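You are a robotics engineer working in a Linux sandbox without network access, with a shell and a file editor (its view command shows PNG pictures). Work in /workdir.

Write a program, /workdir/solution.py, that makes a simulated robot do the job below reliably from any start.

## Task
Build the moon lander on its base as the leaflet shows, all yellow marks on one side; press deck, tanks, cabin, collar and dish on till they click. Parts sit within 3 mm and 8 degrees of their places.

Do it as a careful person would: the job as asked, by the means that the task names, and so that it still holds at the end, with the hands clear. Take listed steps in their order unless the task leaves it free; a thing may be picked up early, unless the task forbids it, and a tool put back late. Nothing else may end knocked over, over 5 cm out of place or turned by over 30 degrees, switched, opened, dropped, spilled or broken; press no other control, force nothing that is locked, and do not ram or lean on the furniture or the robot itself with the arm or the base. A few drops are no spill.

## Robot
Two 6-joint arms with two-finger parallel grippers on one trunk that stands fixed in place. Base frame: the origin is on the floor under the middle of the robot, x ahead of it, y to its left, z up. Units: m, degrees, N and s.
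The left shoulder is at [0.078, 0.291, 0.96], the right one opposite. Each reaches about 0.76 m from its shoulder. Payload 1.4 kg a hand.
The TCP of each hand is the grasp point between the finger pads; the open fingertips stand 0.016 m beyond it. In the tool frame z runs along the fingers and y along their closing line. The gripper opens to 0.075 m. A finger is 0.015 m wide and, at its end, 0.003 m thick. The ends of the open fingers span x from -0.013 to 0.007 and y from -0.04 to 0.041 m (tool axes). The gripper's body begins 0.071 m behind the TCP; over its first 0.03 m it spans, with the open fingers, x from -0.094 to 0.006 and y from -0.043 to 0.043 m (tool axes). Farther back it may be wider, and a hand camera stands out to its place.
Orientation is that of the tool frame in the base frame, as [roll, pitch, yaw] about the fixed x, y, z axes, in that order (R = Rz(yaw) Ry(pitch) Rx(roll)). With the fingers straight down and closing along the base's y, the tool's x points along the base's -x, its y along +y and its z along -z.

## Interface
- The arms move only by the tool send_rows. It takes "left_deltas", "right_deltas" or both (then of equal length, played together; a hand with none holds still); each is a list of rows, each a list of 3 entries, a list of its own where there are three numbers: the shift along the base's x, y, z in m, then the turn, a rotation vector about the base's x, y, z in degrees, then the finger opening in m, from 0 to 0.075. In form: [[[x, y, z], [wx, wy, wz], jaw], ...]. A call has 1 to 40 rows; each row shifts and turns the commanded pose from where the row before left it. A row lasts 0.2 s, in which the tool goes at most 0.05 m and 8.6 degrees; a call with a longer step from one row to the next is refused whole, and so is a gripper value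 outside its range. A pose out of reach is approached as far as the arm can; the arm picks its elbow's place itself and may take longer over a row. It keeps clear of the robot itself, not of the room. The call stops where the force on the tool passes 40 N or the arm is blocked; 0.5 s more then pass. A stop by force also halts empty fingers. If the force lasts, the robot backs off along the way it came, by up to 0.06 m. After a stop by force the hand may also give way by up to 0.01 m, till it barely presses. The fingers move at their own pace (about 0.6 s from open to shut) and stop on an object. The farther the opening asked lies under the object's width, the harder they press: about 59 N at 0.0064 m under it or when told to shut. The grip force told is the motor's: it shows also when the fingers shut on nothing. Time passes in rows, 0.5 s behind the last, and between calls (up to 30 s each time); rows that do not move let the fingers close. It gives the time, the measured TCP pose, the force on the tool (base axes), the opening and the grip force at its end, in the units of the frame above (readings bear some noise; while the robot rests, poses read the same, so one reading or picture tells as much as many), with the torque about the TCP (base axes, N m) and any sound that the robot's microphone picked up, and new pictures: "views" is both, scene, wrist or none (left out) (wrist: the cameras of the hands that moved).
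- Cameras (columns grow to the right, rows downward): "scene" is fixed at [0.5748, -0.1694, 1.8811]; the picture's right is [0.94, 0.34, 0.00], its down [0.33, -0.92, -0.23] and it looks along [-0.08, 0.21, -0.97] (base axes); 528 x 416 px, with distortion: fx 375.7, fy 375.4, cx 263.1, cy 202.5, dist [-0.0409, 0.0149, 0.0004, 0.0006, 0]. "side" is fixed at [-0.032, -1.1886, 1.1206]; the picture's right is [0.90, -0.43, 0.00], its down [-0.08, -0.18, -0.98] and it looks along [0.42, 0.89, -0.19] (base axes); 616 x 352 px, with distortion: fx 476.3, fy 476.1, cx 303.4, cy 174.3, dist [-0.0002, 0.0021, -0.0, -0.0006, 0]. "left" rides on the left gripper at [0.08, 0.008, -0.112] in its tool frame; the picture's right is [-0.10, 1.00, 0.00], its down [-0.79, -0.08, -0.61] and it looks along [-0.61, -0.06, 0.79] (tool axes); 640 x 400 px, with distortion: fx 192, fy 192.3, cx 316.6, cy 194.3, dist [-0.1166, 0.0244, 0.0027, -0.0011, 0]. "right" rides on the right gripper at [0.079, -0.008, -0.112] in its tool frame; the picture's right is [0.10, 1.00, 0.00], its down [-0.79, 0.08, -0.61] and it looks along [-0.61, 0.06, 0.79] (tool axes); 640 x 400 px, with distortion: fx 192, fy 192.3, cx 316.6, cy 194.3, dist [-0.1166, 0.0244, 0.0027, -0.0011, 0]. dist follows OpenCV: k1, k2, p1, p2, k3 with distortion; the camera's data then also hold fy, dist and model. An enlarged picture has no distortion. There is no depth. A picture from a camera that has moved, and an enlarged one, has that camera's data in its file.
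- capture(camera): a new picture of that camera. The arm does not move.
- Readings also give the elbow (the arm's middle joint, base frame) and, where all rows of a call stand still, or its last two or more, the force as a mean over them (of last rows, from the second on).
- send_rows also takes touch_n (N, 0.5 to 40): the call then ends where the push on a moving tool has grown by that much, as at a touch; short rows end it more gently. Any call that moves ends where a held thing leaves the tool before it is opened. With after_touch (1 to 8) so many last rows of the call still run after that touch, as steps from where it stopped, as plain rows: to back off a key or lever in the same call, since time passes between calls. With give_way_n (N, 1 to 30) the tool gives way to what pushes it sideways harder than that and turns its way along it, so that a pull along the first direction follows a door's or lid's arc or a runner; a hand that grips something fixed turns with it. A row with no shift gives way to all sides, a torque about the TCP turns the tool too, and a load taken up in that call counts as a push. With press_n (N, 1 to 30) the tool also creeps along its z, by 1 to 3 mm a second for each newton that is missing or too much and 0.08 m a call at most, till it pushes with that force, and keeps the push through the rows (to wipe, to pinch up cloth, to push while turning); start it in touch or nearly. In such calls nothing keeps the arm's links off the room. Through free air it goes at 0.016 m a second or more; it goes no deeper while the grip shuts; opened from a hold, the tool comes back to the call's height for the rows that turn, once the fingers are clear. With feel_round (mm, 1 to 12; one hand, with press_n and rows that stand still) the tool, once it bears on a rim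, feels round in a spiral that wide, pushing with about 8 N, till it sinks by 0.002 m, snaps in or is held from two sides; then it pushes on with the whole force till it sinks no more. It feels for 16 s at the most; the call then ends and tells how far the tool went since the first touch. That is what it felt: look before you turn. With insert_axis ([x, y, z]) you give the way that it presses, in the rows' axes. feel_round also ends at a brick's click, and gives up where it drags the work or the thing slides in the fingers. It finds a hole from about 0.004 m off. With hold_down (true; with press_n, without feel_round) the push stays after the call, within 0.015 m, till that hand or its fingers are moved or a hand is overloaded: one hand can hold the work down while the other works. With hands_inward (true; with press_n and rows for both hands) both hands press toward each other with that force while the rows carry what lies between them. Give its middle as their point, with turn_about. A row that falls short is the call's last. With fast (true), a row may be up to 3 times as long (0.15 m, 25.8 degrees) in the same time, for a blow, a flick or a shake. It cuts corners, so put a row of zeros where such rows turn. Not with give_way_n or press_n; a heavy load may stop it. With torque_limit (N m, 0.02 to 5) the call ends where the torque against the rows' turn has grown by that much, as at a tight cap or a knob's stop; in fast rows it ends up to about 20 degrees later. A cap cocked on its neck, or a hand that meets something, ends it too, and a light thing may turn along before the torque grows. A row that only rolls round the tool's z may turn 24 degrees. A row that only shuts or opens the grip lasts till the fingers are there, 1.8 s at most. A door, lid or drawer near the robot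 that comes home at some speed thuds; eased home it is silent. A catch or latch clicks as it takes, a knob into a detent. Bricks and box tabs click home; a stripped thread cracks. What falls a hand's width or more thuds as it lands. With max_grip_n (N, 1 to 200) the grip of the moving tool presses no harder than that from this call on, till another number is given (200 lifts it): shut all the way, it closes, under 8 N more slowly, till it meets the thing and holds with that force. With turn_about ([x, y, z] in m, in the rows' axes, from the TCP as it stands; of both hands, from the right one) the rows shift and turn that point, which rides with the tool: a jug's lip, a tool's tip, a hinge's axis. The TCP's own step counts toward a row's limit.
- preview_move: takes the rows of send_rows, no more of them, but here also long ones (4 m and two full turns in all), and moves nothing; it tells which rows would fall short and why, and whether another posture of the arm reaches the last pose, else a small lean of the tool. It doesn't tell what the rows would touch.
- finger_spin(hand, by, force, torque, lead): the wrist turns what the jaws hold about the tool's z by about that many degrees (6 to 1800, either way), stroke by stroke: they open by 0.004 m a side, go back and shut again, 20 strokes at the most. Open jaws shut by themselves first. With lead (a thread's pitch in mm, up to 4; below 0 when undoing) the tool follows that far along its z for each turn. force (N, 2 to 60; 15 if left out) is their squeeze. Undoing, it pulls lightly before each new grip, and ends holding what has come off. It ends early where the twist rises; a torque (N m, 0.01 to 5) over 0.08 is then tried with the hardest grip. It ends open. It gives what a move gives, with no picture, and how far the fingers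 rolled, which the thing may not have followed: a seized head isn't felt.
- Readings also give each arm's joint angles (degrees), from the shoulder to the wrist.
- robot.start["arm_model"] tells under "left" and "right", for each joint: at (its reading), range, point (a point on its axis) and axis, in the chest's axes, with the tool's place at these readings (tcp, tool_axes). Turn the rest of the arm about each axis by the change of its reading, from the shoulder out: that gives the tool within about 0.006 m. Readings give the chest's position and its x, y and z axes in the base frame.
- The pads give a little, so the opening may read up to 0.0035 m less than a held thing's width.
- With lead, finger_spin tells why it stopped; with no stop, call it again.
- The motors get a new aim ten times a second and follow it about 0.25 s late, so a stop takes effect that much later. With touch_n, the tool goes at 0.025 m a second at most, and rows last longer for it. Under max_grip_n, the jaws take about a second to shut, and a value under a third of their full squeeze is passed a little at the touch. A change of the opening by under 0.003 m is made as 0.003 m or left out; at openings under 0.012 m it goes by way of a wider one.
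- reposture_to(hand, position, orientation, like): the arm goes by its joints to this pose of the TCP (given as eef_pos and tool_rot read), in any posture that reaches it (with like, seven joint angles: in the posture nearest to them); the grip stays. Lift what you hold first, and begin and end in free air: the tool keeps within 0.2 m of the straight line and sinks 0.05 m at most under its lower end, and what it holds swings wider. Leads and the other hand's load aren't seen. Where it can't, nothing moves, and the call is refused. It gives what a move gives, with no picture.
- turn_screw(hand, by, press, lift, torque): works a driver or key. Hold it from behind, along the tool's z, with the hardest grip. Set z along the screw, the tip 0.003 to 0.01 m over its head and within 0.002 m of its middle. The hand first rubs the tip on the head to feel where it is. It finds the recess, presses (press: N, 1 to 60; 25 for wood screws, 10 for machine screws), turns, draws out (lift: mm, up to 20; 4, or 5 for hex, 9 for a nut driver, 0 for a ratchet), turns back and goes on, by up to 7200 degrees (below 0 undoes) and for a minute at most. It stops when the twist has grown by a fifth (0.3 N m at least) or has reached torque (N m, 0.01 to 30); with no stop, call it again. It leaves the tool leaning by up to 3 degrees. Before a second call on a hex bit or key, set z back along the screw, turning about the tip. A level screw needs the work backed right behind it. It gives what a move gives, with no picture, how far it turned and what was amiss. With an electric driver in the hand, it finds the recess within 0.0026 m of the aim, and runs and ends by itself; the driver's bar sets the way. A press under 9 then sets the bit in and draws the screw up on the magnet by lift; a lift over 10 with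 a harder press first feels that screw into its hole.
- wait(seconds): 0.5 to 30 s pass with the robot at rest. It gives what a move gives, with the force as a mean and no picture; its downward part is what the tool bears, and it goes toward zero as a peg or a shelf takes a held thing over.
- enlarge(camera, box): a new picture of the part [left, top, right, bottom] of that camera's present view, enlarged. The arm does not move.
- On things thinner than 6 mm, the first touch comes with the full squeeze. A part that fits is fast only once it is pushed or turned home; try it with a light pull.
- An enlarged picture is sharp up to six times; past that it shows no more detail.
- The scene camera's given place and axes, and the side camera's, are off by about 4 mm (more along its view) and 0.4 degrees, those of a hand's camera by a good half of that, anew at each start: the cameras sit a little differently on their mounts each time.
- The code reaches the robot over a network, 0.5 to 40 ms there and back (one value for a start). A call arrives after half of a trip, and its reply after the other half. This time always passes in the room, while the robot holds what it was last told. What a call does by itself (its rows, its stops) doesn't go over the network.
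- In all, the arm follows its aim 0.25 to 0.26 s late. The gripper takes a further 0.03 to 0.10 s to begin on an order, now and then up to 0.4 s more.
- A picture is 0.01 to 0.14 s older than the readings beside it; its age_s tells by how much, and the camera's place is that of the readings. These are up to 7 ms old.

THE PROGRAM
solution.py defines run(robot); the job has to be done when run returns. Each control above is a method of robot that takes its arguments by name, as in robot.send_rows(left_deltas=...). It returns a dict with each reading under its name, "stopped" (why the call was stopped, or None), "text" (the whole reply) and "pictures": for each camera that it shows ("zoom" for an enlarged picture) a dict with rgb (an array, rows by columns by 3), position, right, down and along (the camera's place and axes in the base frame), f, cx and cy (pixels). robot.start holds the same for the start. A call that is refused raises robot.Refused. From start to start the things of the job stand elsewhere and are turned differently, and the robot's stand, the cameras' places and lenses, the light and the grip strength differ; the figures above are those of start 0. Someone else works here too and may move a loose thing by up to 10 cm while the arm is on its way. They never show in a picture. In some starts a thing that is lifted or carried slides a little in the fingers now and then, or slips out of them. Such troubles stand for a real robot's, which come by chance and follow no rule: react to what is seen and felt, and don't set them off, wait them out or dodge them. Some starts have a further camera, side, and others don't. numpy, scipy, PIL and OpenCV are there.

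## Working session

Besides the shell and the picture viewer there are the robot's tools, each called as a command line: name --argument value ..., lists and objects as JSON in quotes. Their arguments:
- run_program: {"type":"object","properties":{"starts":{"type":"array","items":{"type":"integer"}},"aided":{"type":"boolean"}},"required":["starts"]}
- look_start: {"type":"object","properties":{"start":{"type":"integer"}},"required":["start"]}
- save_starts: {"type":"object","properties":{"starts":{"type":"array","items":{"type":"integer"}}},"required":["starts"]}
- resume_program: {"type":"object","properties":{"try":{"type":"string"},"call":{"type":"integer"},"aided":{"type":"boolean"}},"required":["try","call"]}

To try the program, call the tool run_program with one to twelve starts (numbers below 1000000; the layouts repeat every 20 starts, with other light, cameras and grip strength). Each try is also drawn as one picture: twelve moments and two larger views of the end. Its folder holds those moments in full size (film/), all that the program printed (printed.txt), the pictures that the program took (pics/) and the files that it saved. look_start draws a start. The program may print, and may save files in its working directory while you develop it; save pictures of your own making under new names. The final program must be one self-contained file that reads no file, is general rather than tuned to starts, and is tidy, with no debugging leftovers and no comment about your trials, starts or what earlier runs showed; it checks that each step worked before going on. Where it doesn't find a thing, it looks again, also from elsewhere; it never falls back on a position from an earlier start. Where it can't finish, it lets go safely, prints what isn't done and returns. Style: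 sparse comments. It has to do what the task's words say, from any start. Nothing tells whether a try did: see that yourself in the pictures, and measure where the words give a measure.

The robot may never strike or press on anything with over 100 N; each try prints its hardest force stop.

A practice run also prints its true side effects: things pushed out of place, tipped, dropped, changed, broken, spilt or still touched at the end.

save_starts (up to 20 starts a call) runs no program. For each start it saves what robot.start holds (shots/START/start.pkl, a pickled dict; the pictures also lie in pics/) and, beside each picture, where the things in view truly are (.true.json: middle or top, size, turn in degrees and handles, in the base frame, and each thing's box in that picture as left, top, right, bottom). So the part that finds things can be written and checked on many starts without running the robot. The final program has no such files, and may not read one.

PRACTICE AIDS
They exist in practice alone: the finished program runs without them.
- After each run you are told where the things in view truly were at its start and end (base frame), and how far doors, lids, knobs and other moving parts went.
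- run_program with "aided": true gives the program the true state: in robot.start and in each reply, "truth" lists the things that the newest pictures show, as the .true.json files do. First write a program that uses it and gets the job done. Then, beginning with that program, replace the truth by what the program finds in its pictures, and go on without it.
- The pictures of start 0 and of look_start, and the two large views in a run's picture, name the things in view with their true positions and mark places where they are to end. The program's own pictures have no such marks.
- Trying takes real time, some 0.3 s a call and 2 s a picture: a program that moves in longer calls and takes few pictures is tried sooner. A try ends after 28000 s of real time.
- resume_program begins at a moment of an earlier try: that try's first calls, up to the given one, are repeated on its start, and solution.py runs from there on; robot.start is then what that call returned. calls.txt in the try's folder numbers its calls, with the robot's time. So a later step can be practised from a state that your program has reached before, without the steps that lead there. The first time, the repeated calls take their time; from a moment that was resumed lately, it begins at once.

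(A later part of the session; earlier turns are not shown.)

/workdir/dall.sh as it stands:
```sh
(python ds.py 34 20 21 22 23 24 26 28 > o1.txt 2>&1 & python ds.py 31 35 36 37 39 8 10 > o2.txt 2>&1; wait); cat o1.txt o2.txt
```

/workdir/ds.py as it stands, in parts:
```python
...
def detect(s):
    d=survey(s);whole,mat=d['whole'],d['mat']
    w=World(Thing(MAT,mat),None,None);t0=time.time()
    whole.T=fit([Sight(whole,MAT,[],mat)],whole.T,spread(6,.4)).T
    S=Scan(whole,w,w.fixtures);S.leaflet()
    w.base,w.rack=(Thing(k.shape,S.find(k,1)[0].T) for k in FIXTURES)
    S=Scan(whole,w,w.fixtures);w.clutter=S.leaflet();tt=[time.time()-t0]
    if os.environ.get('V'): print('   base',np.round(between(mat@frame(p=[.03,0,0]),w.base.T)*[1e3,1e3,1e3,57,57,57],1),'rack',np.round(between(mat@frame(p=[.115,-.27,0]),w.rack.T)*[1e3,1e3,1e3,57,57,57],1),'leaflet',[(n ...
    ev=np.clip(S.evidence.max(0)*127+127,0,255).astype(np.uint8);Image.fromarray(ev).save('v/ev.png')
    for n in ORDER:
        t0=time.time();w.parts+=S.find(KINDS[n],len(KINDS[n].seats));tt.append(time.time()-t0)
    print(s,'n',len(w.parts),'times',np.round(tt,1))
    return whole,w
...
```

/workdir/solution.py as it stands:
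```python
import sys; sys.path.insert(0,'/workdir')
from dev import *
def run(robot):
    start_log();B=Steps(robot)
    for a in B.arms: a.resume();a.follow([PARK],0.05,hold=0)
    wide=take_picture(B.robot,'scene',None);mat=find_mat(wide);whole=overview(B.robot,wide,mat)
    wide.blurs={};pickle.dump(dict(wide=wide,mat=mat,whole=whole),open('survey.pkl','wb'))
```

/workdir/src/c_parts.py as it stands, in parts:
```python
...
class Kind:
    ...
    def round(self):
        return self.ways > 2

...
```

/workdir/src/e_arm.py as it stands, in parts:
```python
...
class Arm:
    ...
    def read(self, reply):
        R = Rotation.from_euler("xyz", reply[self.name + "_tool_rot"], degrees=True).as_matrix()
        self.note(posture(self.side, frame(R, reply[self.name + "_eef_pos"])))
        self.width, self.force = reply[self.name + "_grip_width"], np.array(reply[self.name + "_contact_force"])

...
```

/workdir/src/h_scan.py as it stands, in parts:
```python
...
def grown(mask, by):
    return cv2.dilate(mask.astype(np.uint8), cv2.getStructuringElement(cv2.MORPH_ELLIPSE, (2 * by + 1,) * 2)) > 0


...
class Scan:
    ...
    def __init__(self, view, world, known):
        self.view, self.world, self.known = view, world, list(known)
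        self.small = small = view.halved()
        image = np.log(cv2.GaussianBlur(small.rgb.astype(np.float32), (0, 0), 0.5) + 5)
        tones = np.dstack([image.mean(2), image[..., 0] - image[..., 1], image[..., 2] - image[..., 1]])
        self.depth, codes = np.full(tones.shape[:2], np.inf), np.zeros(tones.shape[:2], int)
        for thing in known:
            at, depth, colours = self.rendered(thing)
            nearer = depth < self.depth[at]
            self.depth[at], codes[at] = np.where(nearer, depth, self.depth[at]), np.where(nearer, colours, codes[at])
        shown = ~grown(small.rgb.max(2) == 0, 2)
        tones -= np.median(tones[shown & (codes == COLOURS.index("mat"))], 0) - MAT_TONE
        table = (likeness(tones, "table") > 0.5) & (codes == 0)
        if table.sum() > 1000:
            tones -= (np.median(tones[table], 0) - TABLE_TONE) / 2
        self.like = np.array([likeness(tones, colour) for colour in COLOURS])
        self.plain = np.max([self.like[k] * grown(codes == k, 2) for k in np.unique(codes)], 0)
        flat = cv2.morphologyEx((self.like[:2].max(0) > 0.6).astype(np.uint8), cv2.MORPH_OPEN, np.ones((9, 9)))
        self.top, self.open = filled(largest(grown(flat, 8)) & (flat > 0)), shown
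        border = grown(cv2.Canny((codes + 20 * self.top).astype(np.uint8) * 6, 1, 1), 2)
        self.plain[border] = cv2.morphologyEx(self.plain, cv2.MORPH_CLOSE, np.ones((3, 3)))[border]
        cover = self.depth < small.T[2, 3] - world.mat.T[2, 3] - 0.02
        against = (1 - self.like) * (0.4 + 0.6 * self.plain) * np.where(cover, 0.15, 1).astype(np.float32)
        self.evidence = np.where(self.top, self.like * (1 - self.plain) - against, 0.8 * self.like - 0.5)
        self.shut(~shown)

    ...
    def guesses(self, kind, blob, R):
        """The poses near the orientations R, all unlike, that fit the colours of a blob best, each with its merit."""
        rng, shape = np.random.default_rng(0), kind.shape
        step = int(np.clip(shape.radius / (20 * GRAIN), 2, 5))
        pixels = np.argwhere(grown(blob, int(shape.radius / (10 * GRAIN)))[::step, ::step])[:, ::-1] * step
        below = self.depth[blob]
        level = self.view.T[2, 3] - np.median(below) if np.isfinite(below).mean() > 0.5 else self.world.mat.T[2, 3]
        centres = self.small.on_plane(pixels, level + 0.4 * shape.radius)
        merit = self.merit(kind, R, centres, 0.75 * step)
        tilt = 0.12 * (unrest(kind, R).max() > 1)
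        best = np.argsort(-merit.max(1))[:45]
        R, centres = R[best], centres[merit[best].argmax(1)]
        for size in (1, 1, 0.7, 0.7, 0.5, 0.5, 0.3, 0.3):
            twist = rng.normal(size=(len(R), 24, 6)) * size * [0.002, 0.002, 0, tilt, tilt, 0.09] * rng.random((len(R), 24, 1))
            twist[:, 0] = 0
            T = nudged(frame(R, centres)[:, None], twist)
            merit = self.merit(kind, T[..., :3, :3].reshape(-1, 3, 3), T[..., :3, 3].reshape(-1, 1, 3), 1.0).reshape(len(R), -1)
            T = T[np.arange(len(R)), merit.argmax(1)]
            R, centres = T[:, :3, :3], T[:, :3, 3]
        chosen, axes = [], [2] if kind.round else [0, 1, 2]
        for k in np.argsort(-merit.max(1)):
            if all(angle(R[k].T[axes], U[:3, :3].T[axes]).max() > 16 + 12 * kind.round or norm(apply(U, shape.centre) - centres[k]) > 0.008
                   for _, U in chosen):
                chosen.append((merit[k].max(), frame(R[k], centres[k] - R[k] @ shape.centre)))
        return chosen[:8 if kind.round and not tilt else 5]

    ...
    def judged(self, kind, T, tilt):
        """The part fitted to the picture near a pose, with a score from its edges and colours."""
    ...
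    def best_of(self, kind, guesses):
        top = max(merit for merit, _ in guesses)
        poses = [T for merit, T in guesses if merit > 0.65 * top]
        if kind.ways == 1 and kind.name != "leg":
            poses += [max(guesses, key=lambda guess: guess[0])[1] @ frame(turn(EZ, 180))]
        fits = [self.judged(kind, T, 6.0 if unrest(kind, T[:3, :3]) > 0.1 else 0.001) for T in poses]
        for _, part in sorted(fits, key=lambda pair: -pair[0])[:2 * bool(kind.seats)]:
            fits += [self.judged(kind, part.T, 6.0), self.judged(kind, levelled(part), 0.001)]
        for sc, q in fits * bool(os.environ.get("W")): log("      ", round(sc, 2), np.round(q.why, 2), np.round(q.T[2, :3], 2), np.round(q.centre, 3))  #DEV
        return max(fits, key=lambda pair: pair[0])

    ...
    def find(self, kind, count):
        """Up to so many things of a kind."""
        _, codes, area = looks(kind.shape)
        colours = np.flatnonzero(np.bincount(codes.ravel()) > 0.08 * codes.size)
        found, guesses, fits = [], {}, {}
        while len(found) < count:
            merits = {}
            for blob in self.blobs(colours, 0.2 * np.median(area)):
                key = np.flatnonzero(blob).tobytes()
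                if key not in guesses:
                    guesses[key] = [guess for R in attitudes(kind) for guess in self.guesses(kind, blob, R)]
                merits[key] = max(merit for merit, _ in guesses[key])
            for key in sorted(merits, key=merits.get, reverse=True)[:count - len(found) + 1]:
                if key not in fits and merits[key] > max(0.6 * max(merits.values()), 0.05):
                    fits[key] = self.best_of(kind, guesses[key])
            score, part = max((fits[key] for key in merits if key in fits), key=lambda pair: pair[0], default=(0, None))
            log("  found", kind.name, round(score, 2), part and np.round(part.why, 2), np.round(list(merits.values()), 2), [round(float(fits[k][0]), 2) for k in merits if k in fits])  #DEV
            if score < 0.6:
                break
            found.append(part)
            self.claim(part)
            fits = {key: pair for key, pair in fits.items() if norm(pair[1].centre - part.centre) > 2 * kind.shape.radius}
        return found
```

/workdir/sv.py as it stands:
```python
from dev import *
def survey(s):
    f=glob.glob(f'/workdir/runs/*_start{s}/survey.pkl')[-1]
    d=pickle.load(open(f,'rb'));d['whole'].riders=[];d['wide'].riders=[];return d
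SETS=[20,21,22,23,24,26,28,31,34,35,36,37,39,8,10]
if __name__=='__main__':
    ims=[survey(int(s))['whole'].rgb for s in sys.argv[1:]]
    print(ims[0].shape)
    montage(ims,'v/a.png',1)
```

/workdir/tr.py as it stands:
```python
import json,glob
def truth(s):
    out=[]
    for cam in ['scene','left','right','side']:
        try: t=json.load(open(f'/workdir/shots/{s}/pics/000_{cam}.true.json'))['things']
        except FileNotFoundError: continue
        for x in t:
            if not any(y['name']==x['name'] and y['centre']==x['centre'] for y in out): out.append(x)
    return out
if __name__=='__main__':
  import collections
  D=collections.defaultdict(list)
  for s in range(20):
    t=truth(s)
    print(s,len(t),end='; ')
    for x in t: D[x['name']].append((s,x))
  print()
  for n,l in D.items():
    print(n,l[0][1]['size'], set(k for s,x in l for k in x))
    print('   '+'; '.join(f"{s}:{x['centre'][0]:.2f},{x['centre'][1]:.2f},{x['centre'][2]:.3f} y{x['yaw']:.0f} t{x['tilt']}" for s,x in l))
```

View /workdir/v/a.png

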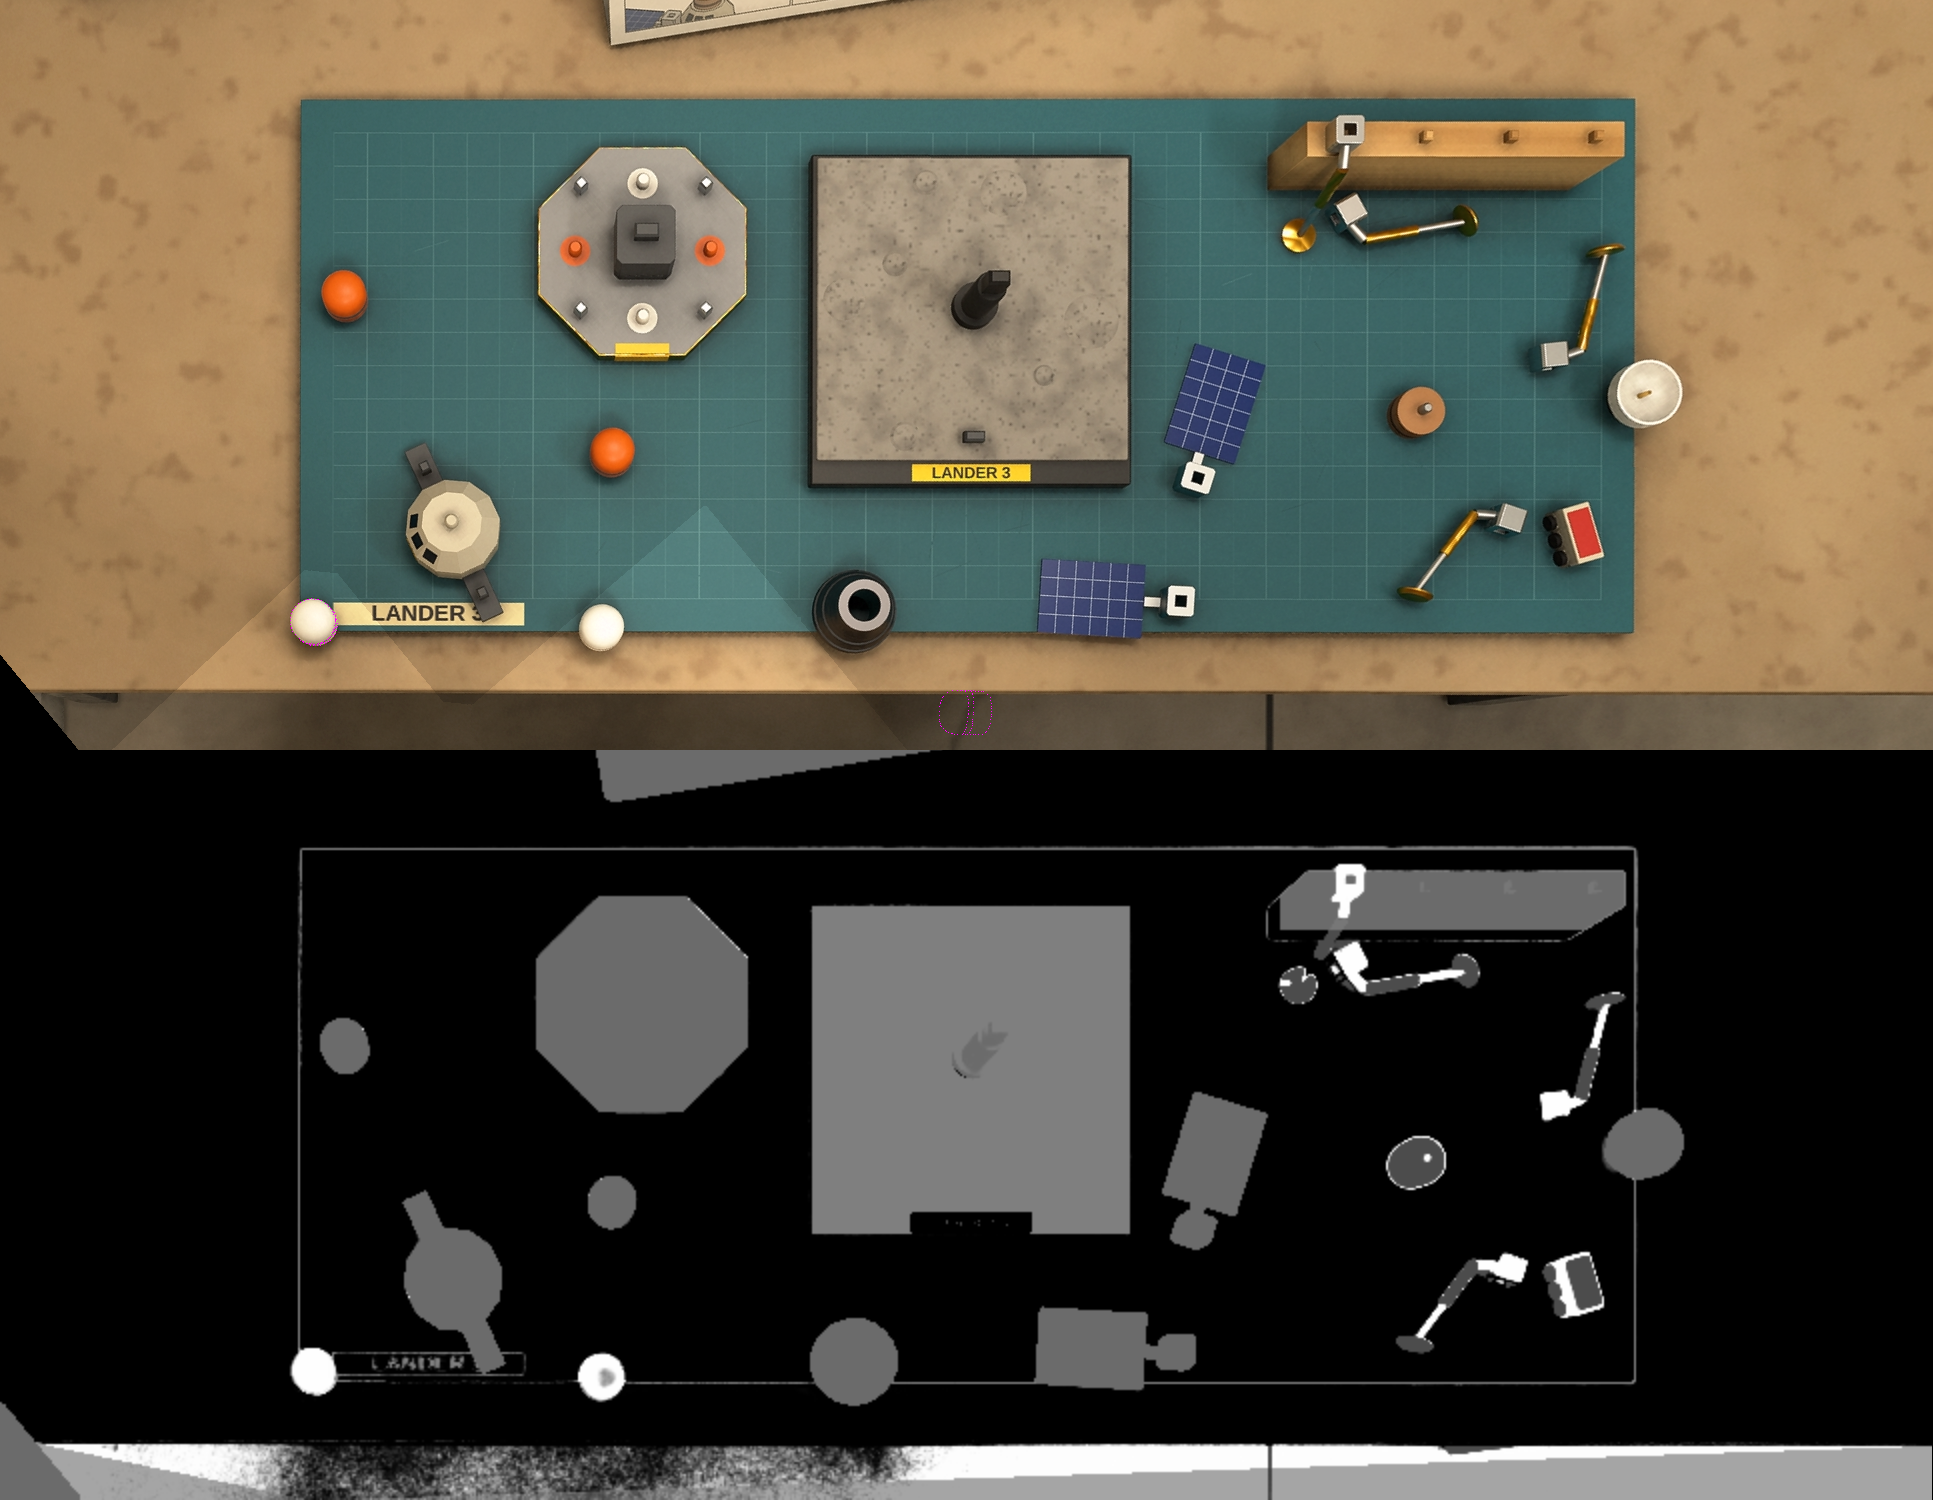

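```bash
cd /workdir; python - <<'E'
p='src/h_scan.py';s=open(p).read()
a=s.index("        flat = cv2.morphologyEx((self.like[:2]");b=s.index("        border = grown(")
s=s[:a]+'''        lit = (self.like[:2].max(0) > 0.5) & (tones[..., 0] > -0.35)
        floor = (lit.sum(1) < 0.4 * shown.sum(1)) & ~np.logical_or.accumulate((codes > 0).any(1)[::-1])[::-1]
        self.top, self.open = ~np.logical_or.accumulate(floor)[:, None] & shown, shown
'''+s[b:]
s=s.replace('''        self.like = np.array([likeness''','''        tones[(small.rgb > 248).sum(2) > 1] = 0.8, 0.14, 0.07
        self.like = np.array([likeness''')
s=s.replace("fits += [self.judged(kind, part.T, 6.0), self","fits += [self.judged(kind, part.T, 14.0), self")
s=s.replace('''            for key in sorted(merits, key=merits.get, reverse=True)[:count - len(found) + 1]:
                if key not in fits and merits[key] > max(0.6 * max(merits.values()), 0.05):
                    fits[key] = self.best_of(kind, guesses[key])
            score, part = max((fits[key] for key in merits if key in fits), key=lambda pair: pair[0], default=(0, None))
''','''            score, part = 0, None
            for key in sorted(merits, key=merits.get, reverse=True)[:6]:
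                if merits[key] > max(0.5 * max(merits.values()), 0.05) and score < 1.55:
                    fits[key] = fits.get(key) or self.best_of(kind, guesses[key])
                    score, part = max((score, part), fits[key], key=lambda pair: pair[0])
''')
s=s.replace("return chosen[:8 if kind.round and not tilt else 5]","return chosen[:8 if kind.round else 5]")
s=s.replace("            found.append(part)\n","            part.score = score  #DEV\n            found.append(part)\n")
open(p,'w').write(s)
p='ds.py';s=open(p).read()
s=s.replace("'times',np.round(tt,1))","'time',round(sum(tt)),[(p.kind.name,round(float(p.score),2),round(float(p.why[0]),2)) for p in w.parts if p.score<1.15])")
open(p,'w').write(s)
E
sh dall.sh
```

```text
34 n 16 time 21 [('leg', 1.11, 0.64)]
   BAD leg [ 0.1 -0.3  0.6] tilt 76 81 up [ 0.29 -0.93  0.23] [0.6  0.67 0.08]
20 n 16 time 24 []
21 n 16 time 20 []
22 n 16 time 18 []
23 n 16 time 17 []
24 n 16 time 17 []
   BAD cabin [ 0.3  0.3 -1. ] tilt 10 10 up [ 0.11 -0.14  0.98] [0.6  0.85 0.06]
26 n 16 time 16 []
28 n 16 time 17 []
31 n 16 time 21 [('leg', 1.14, 0.65)]
35 n 16 time 20 []
36 n 16 time 19 []
37 n 16 time 18 []
39 n 16 time 22 []
   BAD leg [1.6 2.8 4. ] tilt 91 100 up [-0.    1.   -0.03] [0.59 0.7  0.  ]
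8 n 16 time 19 []
10 n 16 time 17 []
   BAD leg [-0.3  0.6  4. ] tilt 92 100 up [ 0.    1.   -0.03] [0.58 0.84 0.  ]
```

```bash
cd /workdir; ls; wc -l src/*.py dev.py solution.py
```

```text
__pycache__
al.sh
am.py
an5.py
an6.py
ba.py
ba0.pkl
ba1.pkl
c1.py
c2.py
c3.py
cams0.pkl
cols.pkl
cs.py
cs2.py
d1.py
d2.py
dall.sh
dev.py
ds.py
e1.py
e2.py
e3.py
e4.py
e5.py
e6.py
fcal.py
fcal2.py
k0.py
k1.py
k2.py
lf.py
lg.sh
lib0.py
lib1.py
m1.py
mats.pkl
models_dev.py
mv.py
o1.txt
o2.txt
p1.py
p2.py
pics
runs
sf.py
shots
solution.py
src
start0
sv.py
sv2.py
t1.py
tr.py
v
vw.py
    87 src/a_math.py
   134 src/b_shape.py
   144 src/c_models.py
   179 src/c_parts.py
   278 src/d_view.py
   266 src/e_arm.py
   101 src/f_world.py
   197 src/g_plan.py
    52 src/h_find.py
   280 src/h_scan.py
   318 src/i_work.py
    77 dev.py
     7 solution.py
  2120 total
```

```bash
cd /workdir; cat src/a_math.py src/b_shape.py src/c_models.py
```

```text
"""Builds the moon lander: finds every part by its shape, plans a grip, and fits it under visual control."""
import contextlib
import copy
import functools
import itertools
import re
from dataclasses import dataclass, field

import cv2
import numpy as np
from scipy.spatial.transform import Rotation

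MM = 0.001
EX, EY, EZ = np.eye(3)
HANDS = ("left", "right")


# ---------------------------------------------------------------- frames

def unit(v):
    v = np.asarray(v, float)
    return v / np.maximum(np.linalg.norm(v, axis=-1, keepdims=True), 1e-12)


def norm(v):
    return np.linalg.norm(v, axis=-1)


def rot(vector):
    """Rotation matrices of rotation vectors in radians."""
    v = np.asarray(vector, float)
    return Rotation.from_rotvec(v.reshape(-1, 3)).as_matrix().reshape(v.shape + (3,))


def turn(axis, degrees):
    return rot(np.radians(np.asarray(degrees, float))[..., None] * axis)


def rotvec(R):
    return Rotation.from_matrix(R.reshape(-1, 3, 3)).as_rotvec().reshape(R.shape[:-1])


def frame(R=np.eye(3), p=(0, 0, 0)):
    R, p = np.asarray(R, float), np.asarray(p, float)
    T = np.zeros(np.broadcast_shapes(R.shape[:-2], p.shape[:-1]) + (4, 4))
    T[..., :3, :3], T[..., :3, 3], T[..., 3, 3] = R, p, 1
    return T


def inv(T):
    R = np.swapaxes(T[..., :3, :3], -1, -2)
    return frame(R, -(R @ T[..., :3, 3:])[..., 0])


def apply(T, points):
    return points @ np.swapaxes(T[..., :3, :3], -1, -2) + (T[..., None, :3, 3] if T.ndim > 2 else T[:3, 3])


def shifted(T, by):
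    return frame(T[..., :3, :3], T[..., :3, 3] + by)


def nudged(T, twist):
    """T shifted by twist[:3] and turned about its own origin by twist[3:], both in the outer axes."""
    return frame(rot(twist[..., 3:]) @ T[..., :3, :3], T[..., :3, 3] + twist[..., :3])


def between(A, B):
    """The twist for which nudged(A, twist) is B."""
    return np.concatenate([B[..., :3, 3] - A[..., :3, 3],
                           rotvec(B[..., :3, :3] @ np.swapaxes(A[..., :3, :3], -1, -2))], -1)


def angle(a, b):
    return np.degrees(np.arccos(np.clip(np.sum(unit(a) * unit(b), -1), -1, 1)))


def swing(a, b):
    """The smallest rotation that takes direction a to direction b."""
    axis = np.cross(a, b)
    if norm(axis) < 1e-9:
        axis = np.cross(a, EX if abs(a[0]) < 0.9 else EY)
    return turn(unit(axis), angle(a, b))


def heading(T):
    return np.degrees(np.arctan2(T[1, 0] - T[0, 1], T[0, 0] + T[1, 1]))


# ---------------------------------------------------------------- shapes

def ring(r, z, n=24, x=0, y=0, phase=0.0):
    a = (np.arange(n) + phase) * 2 * np.pi / n
    return np.stack([x + r * np.cos(a), y + r * np.sin(a), np.full(n, float(z))], 1)


def rect(a, b, z, x=0, y=0, cut=0):
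    """Outline with half sides a and b, and corners cut off by cut."""
    quarter = [(a, b - cut), (a - cut, b)] if cut else [(a, b)]
    half = quarter + [(-u, v) for u, v in quarter[::-1]]
    return np.array([(x + u, y + v, z) for u, v in half + [(-u, -v) for u, v in half]], float)


def spun(outline, degrees):
    return outline @ turn(EZ, degrees).T


class Solid:
    """A convex body through a stack of outlines."""

    def __init__(self, rings):
        self.rings = rings
        after = np.roll(rings, -1, 1)
        self.sides = unit(np.cross(after[1:] - rings[:-1], rings[1:] - after[:-1]))
        self.caps = unit(np.cross(rings, after).sum(1)[[0, -1]]) * [[-1], [1]]
        self.normals = np.vstack([self.sides.reshape(-1, 3), self.caps])
        self.corners = rings.reshape(-1, 3)
        self.offsets = (self.corners @ self.normals.T).max(0)
        self.centre = (self.corners.min(0) + self.corners.max(0)) / 2
        self.radius = norm(self.corners - self.centre).max()

    def distance(self, points):
        return (points @ self.normals.T - self.offsets).max(-1)

    def entry(self, eye, rays, grow=0.0):
        """After what multiple of each ray from the eye it enters the body; infinite if it passes by."""
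        to, length = self.centre - eye, norm(rays)
        entry = np.full(len(rays), np.inf)
        near = np.flatnonzero(to @ to - np.maximum(rays @ to / length, 0) ** 2 < (self.radius + abs(grow)) ** 2)
        if len(near):
            slope = rays[near] @ self.normals.T
            t = (self.offsets + grow - self.normals @ eye) / np.where(abs(slope) < 1e-12, 1e-12, slope)
            enter = np.where(slope <= -1e-12, t, 0).max(1, initial=0)
            entry[near] = np.where(enter < np.where(slope > -1e-12, t, np.inf).min(1), enter, np.inf)
        return entry


class Shape:
    """Convex bodies and painted lines, given in mm, with points along every edge that a camera may see."""
    OUTLINE, CREASE, RIDGE = range(3)

    def __init__(self, step=1.0):
        self.step, self.solids, self.colours, self.lines, self.patches, self.bands = step, [], [], [], [], []

    def loft(self, colour, *rings, creases=True):
        solid = Solid(np.array(rings) * MM)
        R, S = solid.rings, solid.sides
        faces = np.concatenate([np.broadcast_to(solid.caps[0], S[:1].shape), S,
                                np.broadcast_to(solid.caps[1], S[:1].shape)])
        for a, b, m, n in ((R, np.roll(R, -1, 1), faces[:-1], faces[1:]), (R[:-1], R[1:], np.roll(S, 1, 1), S)):
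            a, b, m, n = (v.reshape(-1, 3) for v in (a, b, m, n))
            self.lines.append((a, b, m, n, (np.sum(m * n, 1) < 0.84) * creases))
        self.solids.append(solid)
        self.colours.append(colour)

    def lathe(self, colour, *profile, n=24, **where):
        self.loft(colour, *(ring(r, z, n, **where) for r, z in profile))

    def block(self, colour, a, b, z0, z1, x=0, y=0, cut=0, chamfer=0, spin=0):
        rings = [rect(a, b, z0, x, y, cut), rect(a, b, z1 - chamfer * 1.5, x, y, cut)]
        rings += [rect(a - chamfer, b - chamfer, z1, x, y, cut)] if chamfer else []
        self.loft(colour, *(spun(r, spin) for r in rings))

    def rod(self, colour, r, a, b, n=12):
        R = swing(EZ, unit(np.subtract(b, a)))
        self.loft(colour, ring(r, 0, n) @ R.T + a, ring(r, 0, n) @ R.T + b)

    def mark(self, outline, facing=None, colour=None, kind=CREASE, closed=True):
        """A line on a surface; with a colour, the outline of a patch."""
        a, b = outline * MM, np.roll(outline, -1, 0) * MM
        if not closed:
            a, b = a[:-1], b[:-1]
        n = unit((a + b) * [1, 1, 0]) if facing is None else np.tile(unit(facing), (len(a), 1))
        self.lines.append((a, b, n, n, np.full(len(a), kind)))
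        if colour:
            self.patches.append((colour, a, n[0]))

    def band(self, colour, r, low, high):
        self.mark(ring(r, low))
        self.mark(ring(r, high))
        self.bands.append((colour, low * MM, high * MM))

    def finish(self):
        a, b, m, n, kind = (np.concatenate(v) for v in zip(*self.lines))
        count = np.ceil(norm(b - a) / (self.step * MM)).astype(int).clip(1)
        k = np.repeat(np.arange(len(a)), count)
        part = (np.arange(len(k)) - (np.cumsum(count) - count)[k] + 0.5) / count[k]
        self.points = a[k] + (b - a)[k] * part[:, None]
        self.spans = (b - a)[k] / count[k, None]
        self.face_a, self.face_b, self.kind = m[k], n[k], kind[k]
        self.lot = (np.arange(len(k)) * 0.6180339887) % 1
        self.corners = np.vstack([s.corners for s in self.solids])
        self.low, self.high = self.corners.min(0), self.corners.max(0)
        self.centre = (self.low + self.high) / 2
        self.radius = norm(self.corners - self.centre).max()
        self.dev = (a, b, k, part)  #DEV
        return self

    def hides(self, eye, points, grow):
        hidden = np.zeros(len(points), bool)
        rays, to = unit(points - eye), self.centre - eye
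        near = np.flatnonzero(norm(to - np.maximum(rays @ to, 0)[:, None] * rays) < self.radius + abs(grow))
        if len(near):
            hidden[near] = np.any([s.entry(eye, points[near] - eye, grow) < 1 for s in self.solids], 0)
        return hidden

    def cast(self, eye, rays):
        """Where the rays from the eye meet the shape, as multiples of them, and its colour there."""
        entries = np.array([s.entry(eye, rays) for s in self.solids])
        depth, colours = entries.min(0), np.array(self.colours, object)[entries.argmin(0)]
        points = eye + rays * np.minimum(depth, 9)[:, None]
        for colour, low, high in self.bands:
            colours[(low < points[:, 2]) & (points[:, 2] < high)] = colour
        for colour, outline, facing in self.patches:
            inward = np.cross(facing, np.roll(outline, -1, 0) - outline)
            sides = points @ inward.T - (outline * inward).sum(1)
            colours[(abs((points - outline[0]) @ facing) < MM) & (abs(np.sign(sides).sum(1)) == len(outline))] = colour
        return depth, colours

    def distance(self, points):
        return np.min([s.distance(points) for s in self.solids], 0)


# ---------------------------------------------------------------- the kit, in mm
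# A part's origin is the mouth of its socket, z points up and its yellow mark faces -x.

def line(*points):
    return np.array(points, float)


def mat_shape():
    s = Shape(3.0)
    s.block("mat", 160, 400, -2, 0)
    s.block("wood", 160, 400, -9, -2)
    for y in range(-380, 381, 20):
        y += (-0.15, 0.16, -0.31, 0, 0.31)[y // 20 % 5]
        s.mark(line((-140, y, 0), (140, y, 0)), EZ, kind=Shape.RIDGE, closed=False)
    for x in range(-140, 141, 20):
        s.mark(line((x, -380, 0), (x, 380, 0)), EZ, kind=Shape.RIDGE, closed=False)
    s.mark(rect(6.7, 57.4, 0, -149.6, 323.2), EZ, "label")
    return s.finish()


def base_shape():
    s = Shape(1.5)
    s.block("dark", 97.4, 94.8, 0, 12.5, x=-6.4)
    s.block("moon", 89.5, 91.8, 12.5, 15.3, x=-0.7)
    s.lathe("dark", (13, 15.3), (13, 23.6))
    s.lathe("dark", (8.95, 23.6), (8.95, 55.9), (8, 57.8))
    s.block("dark", 4, 6, 57.8, 73.7, chamfer=1.1)
    s.block("dark", 3, 6, 15.3, 21.4, x=-77, chamfer=0.9)
    s.mark(rect(5.1, 35.2, 12.6, -97.1), EZ, "yellow")
    return s.finish()


def rack_shape():
    s = Shape(1.5)
    s.block("wood", 9.9, 89.9, 0, 53.8)
    for y in (-72, -24, 24, 72):
        s.block("wood", 2.8, 2.8, 53.8, 60, y=y, chamfer=0.7)
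    return s.finish()


def bell_shape():
    s = Shape()
    s.lathe("dark", (25.1, 0), (24.7, 5.3))
    s.lathe("dark", (23.5, 5.3), (22, 11))
    s.lathe("dark", (20.8, 11), (15.1, 24))
    s.lathe("chrome", (15.1, 24), (15.1, 33.7))
    s.mark(ring(9.45, 33.7), EZ)
    return s.finish()


def tank_shape(colour):
    s = Shape()
    s.lathe(colour, (10.9, 0), (12.75, 2.5), (13.08, 3.3), (13.08, 20.5), (12.57, 22), (10.74, 25), (7.77, 27), (3, 28))
    s.band("chrome", 13.08, 10.8, 13.9)
    s.mark(ring(4.3, 0), -EZ)
    return s.finish()


def collar_shape():
    s = Shape()
    s.lathe("copper", (14.1, 0), (14.1, 13.15))
    s.lathe("chrome", (3, 13.15), (3, 19.9), (2.04, 21.2), n=16)
    s.band("dark", 14.1, 3.86, 5.82)
    s.mark(ring(4.3, 0), -EZ, "dark")
    return s.finish()


def dish_shape():
    s = Shape()
    s.lathe("chrome", (10, 0), (10, 12))
    s.lathe("white", (10, 12), (18.5, 15.6), (19.1, 25.1))
    s.mark(ring(17.5, 25.1), EZ)
    return s.finish()


def rover_shape():
    s = Shape()
    s.block("white", 17, 8, 0, 17.7)
    for x, side in itertools.product((-11, 0, 11), (-1, 1)):
        s.rod("dark", 4.5, (x, side * 8, 4.66), (x, side * 11.05, 4.66), 16)
    s.mark(rect(14.1, 6.6, 18.35), EZ, "red")
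    return s.finish()


KNEE, ANKLE = np.array([19.15, 0, 4.75]), np.array([38.05, 0, -50])


def leg_shape():
    s = Shape()
    s.block("chrome", 7.85, 7.85, 0, 13.75, cut=1.37)
    s.mark(rect(3.5, 3.5, 13.75), EZ)
    s.mark(rect(3.5, 3.5, 0), -EZ)
    middle = KNEE + 0.52 * (ANKLE - KNEE)
    s.rod("chrome", 2.2, (7, 0, 6.5), KNEE)
    s.rod("gold", 2.96, KNEE, middle)
    s.rod("chrome", 2.03, middle, ANKLE)
    s.lathe("gold", (7.95, -54), (10, -51.1), (10, -50.3), x=ANKLE[0])
    return s.finish()


def wing_shape():
    s = Shape()
    s.block("chrome", 7.9, 8.9, 0, 13.75, cut=1.46)
    s.mark(rect(3.4, 3.4, 13.75), EZ)
    s.block("chrome", 5.1, 2.86, 0, 2.7, x=13)
    s.block("blue", 31, 21.95, 0, 2, x=49.1)
    for x in np.linspace(18.1, 80.1, 7)[1:-1]:
        s.mark(line((x, -21.95, 2), (x, 21.95, 2)), EZ, kind=Shape.RIDGE, closed=False)
    for y in (-11, 0, 11):
        s.mark(line((18.1, y, 2), (80.1, y, 2)), EZ, kind=Shape.RIDGE, closed=False)
    return s.finish()


def deck_shape():
    s = Shape()
    corner = 1 / np.cos(np.pi / 8)
    s.lathe("gold", (61.8 * corner, 0), (61.8 * corner, 10.2), n=8, phase=0.5)
    s.lathe("grey", (61.3 * corner, 10.2), (61.3 * corner, 12.1), n=8, phase=0.5)
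    s.block("dark", 16.9, 16.9, 12.1, 41.75, cut=3)
    s.block("dark", 4, 7, 41.75, 51, chamfer=1.2)
    for k, colour in enumerate(("white", "orange") * 2):
        x, y, _ = turn(EZ, 90 * k) @ [40, 0, 0]
        s.lathe(colour, (4, 12.1), (4, 18.7), (2.77, 19.9), n=16, x=x, y=y)
        s.mark(ring(8.9, 12.2, 24, x, y), EZ, colour)
        s.block("chrome", 3.03, 3.03, 12.1, 21.7, x=52, chamfer=0.9, spin=45 + 90 * k)
    s.mark(rect(2.9, 15.9, 12.2, -58), EZ, "yellow")
    return s.finish()


def cabin_shape():
    s = Shape()
    corner = 1 / np.cos(np.pi / 12)
    s.lathe("cream", (27.1 * corner, 0), (27.1 * corner, 23.9), (17.07 * corner, 40), n=12, phase=0.5)
    s.lathe("cream", (4.1, 40), (4.1, 45.3), (2.8, 46.85), n=16)
    s.block("dark", 6.9, 56, 0, 4.76)
    for y in (-41.05, 41.05):
        s.block("dark", 3, 3, 4.76, 16, y=y, chamfer=0.9)
    window = line((-24.9, -4, 27.7), (-24.9, 4, 27.7), (-20.2, 4, 35.3), (-20.2, -4, 35.3))
    for a in (-30, 0, 30):
        s.mark(spun(window, a), spun(line(-0.85, 0, 0.53), a), "dark")
    s.mark(line((-27.3, -6, 2.2), (-27.3, 6, 2.2), (-27.3, 6, 20.3), (-27.3, -6, 20.3)), -EX, "yellow")
    return s.finish()
```

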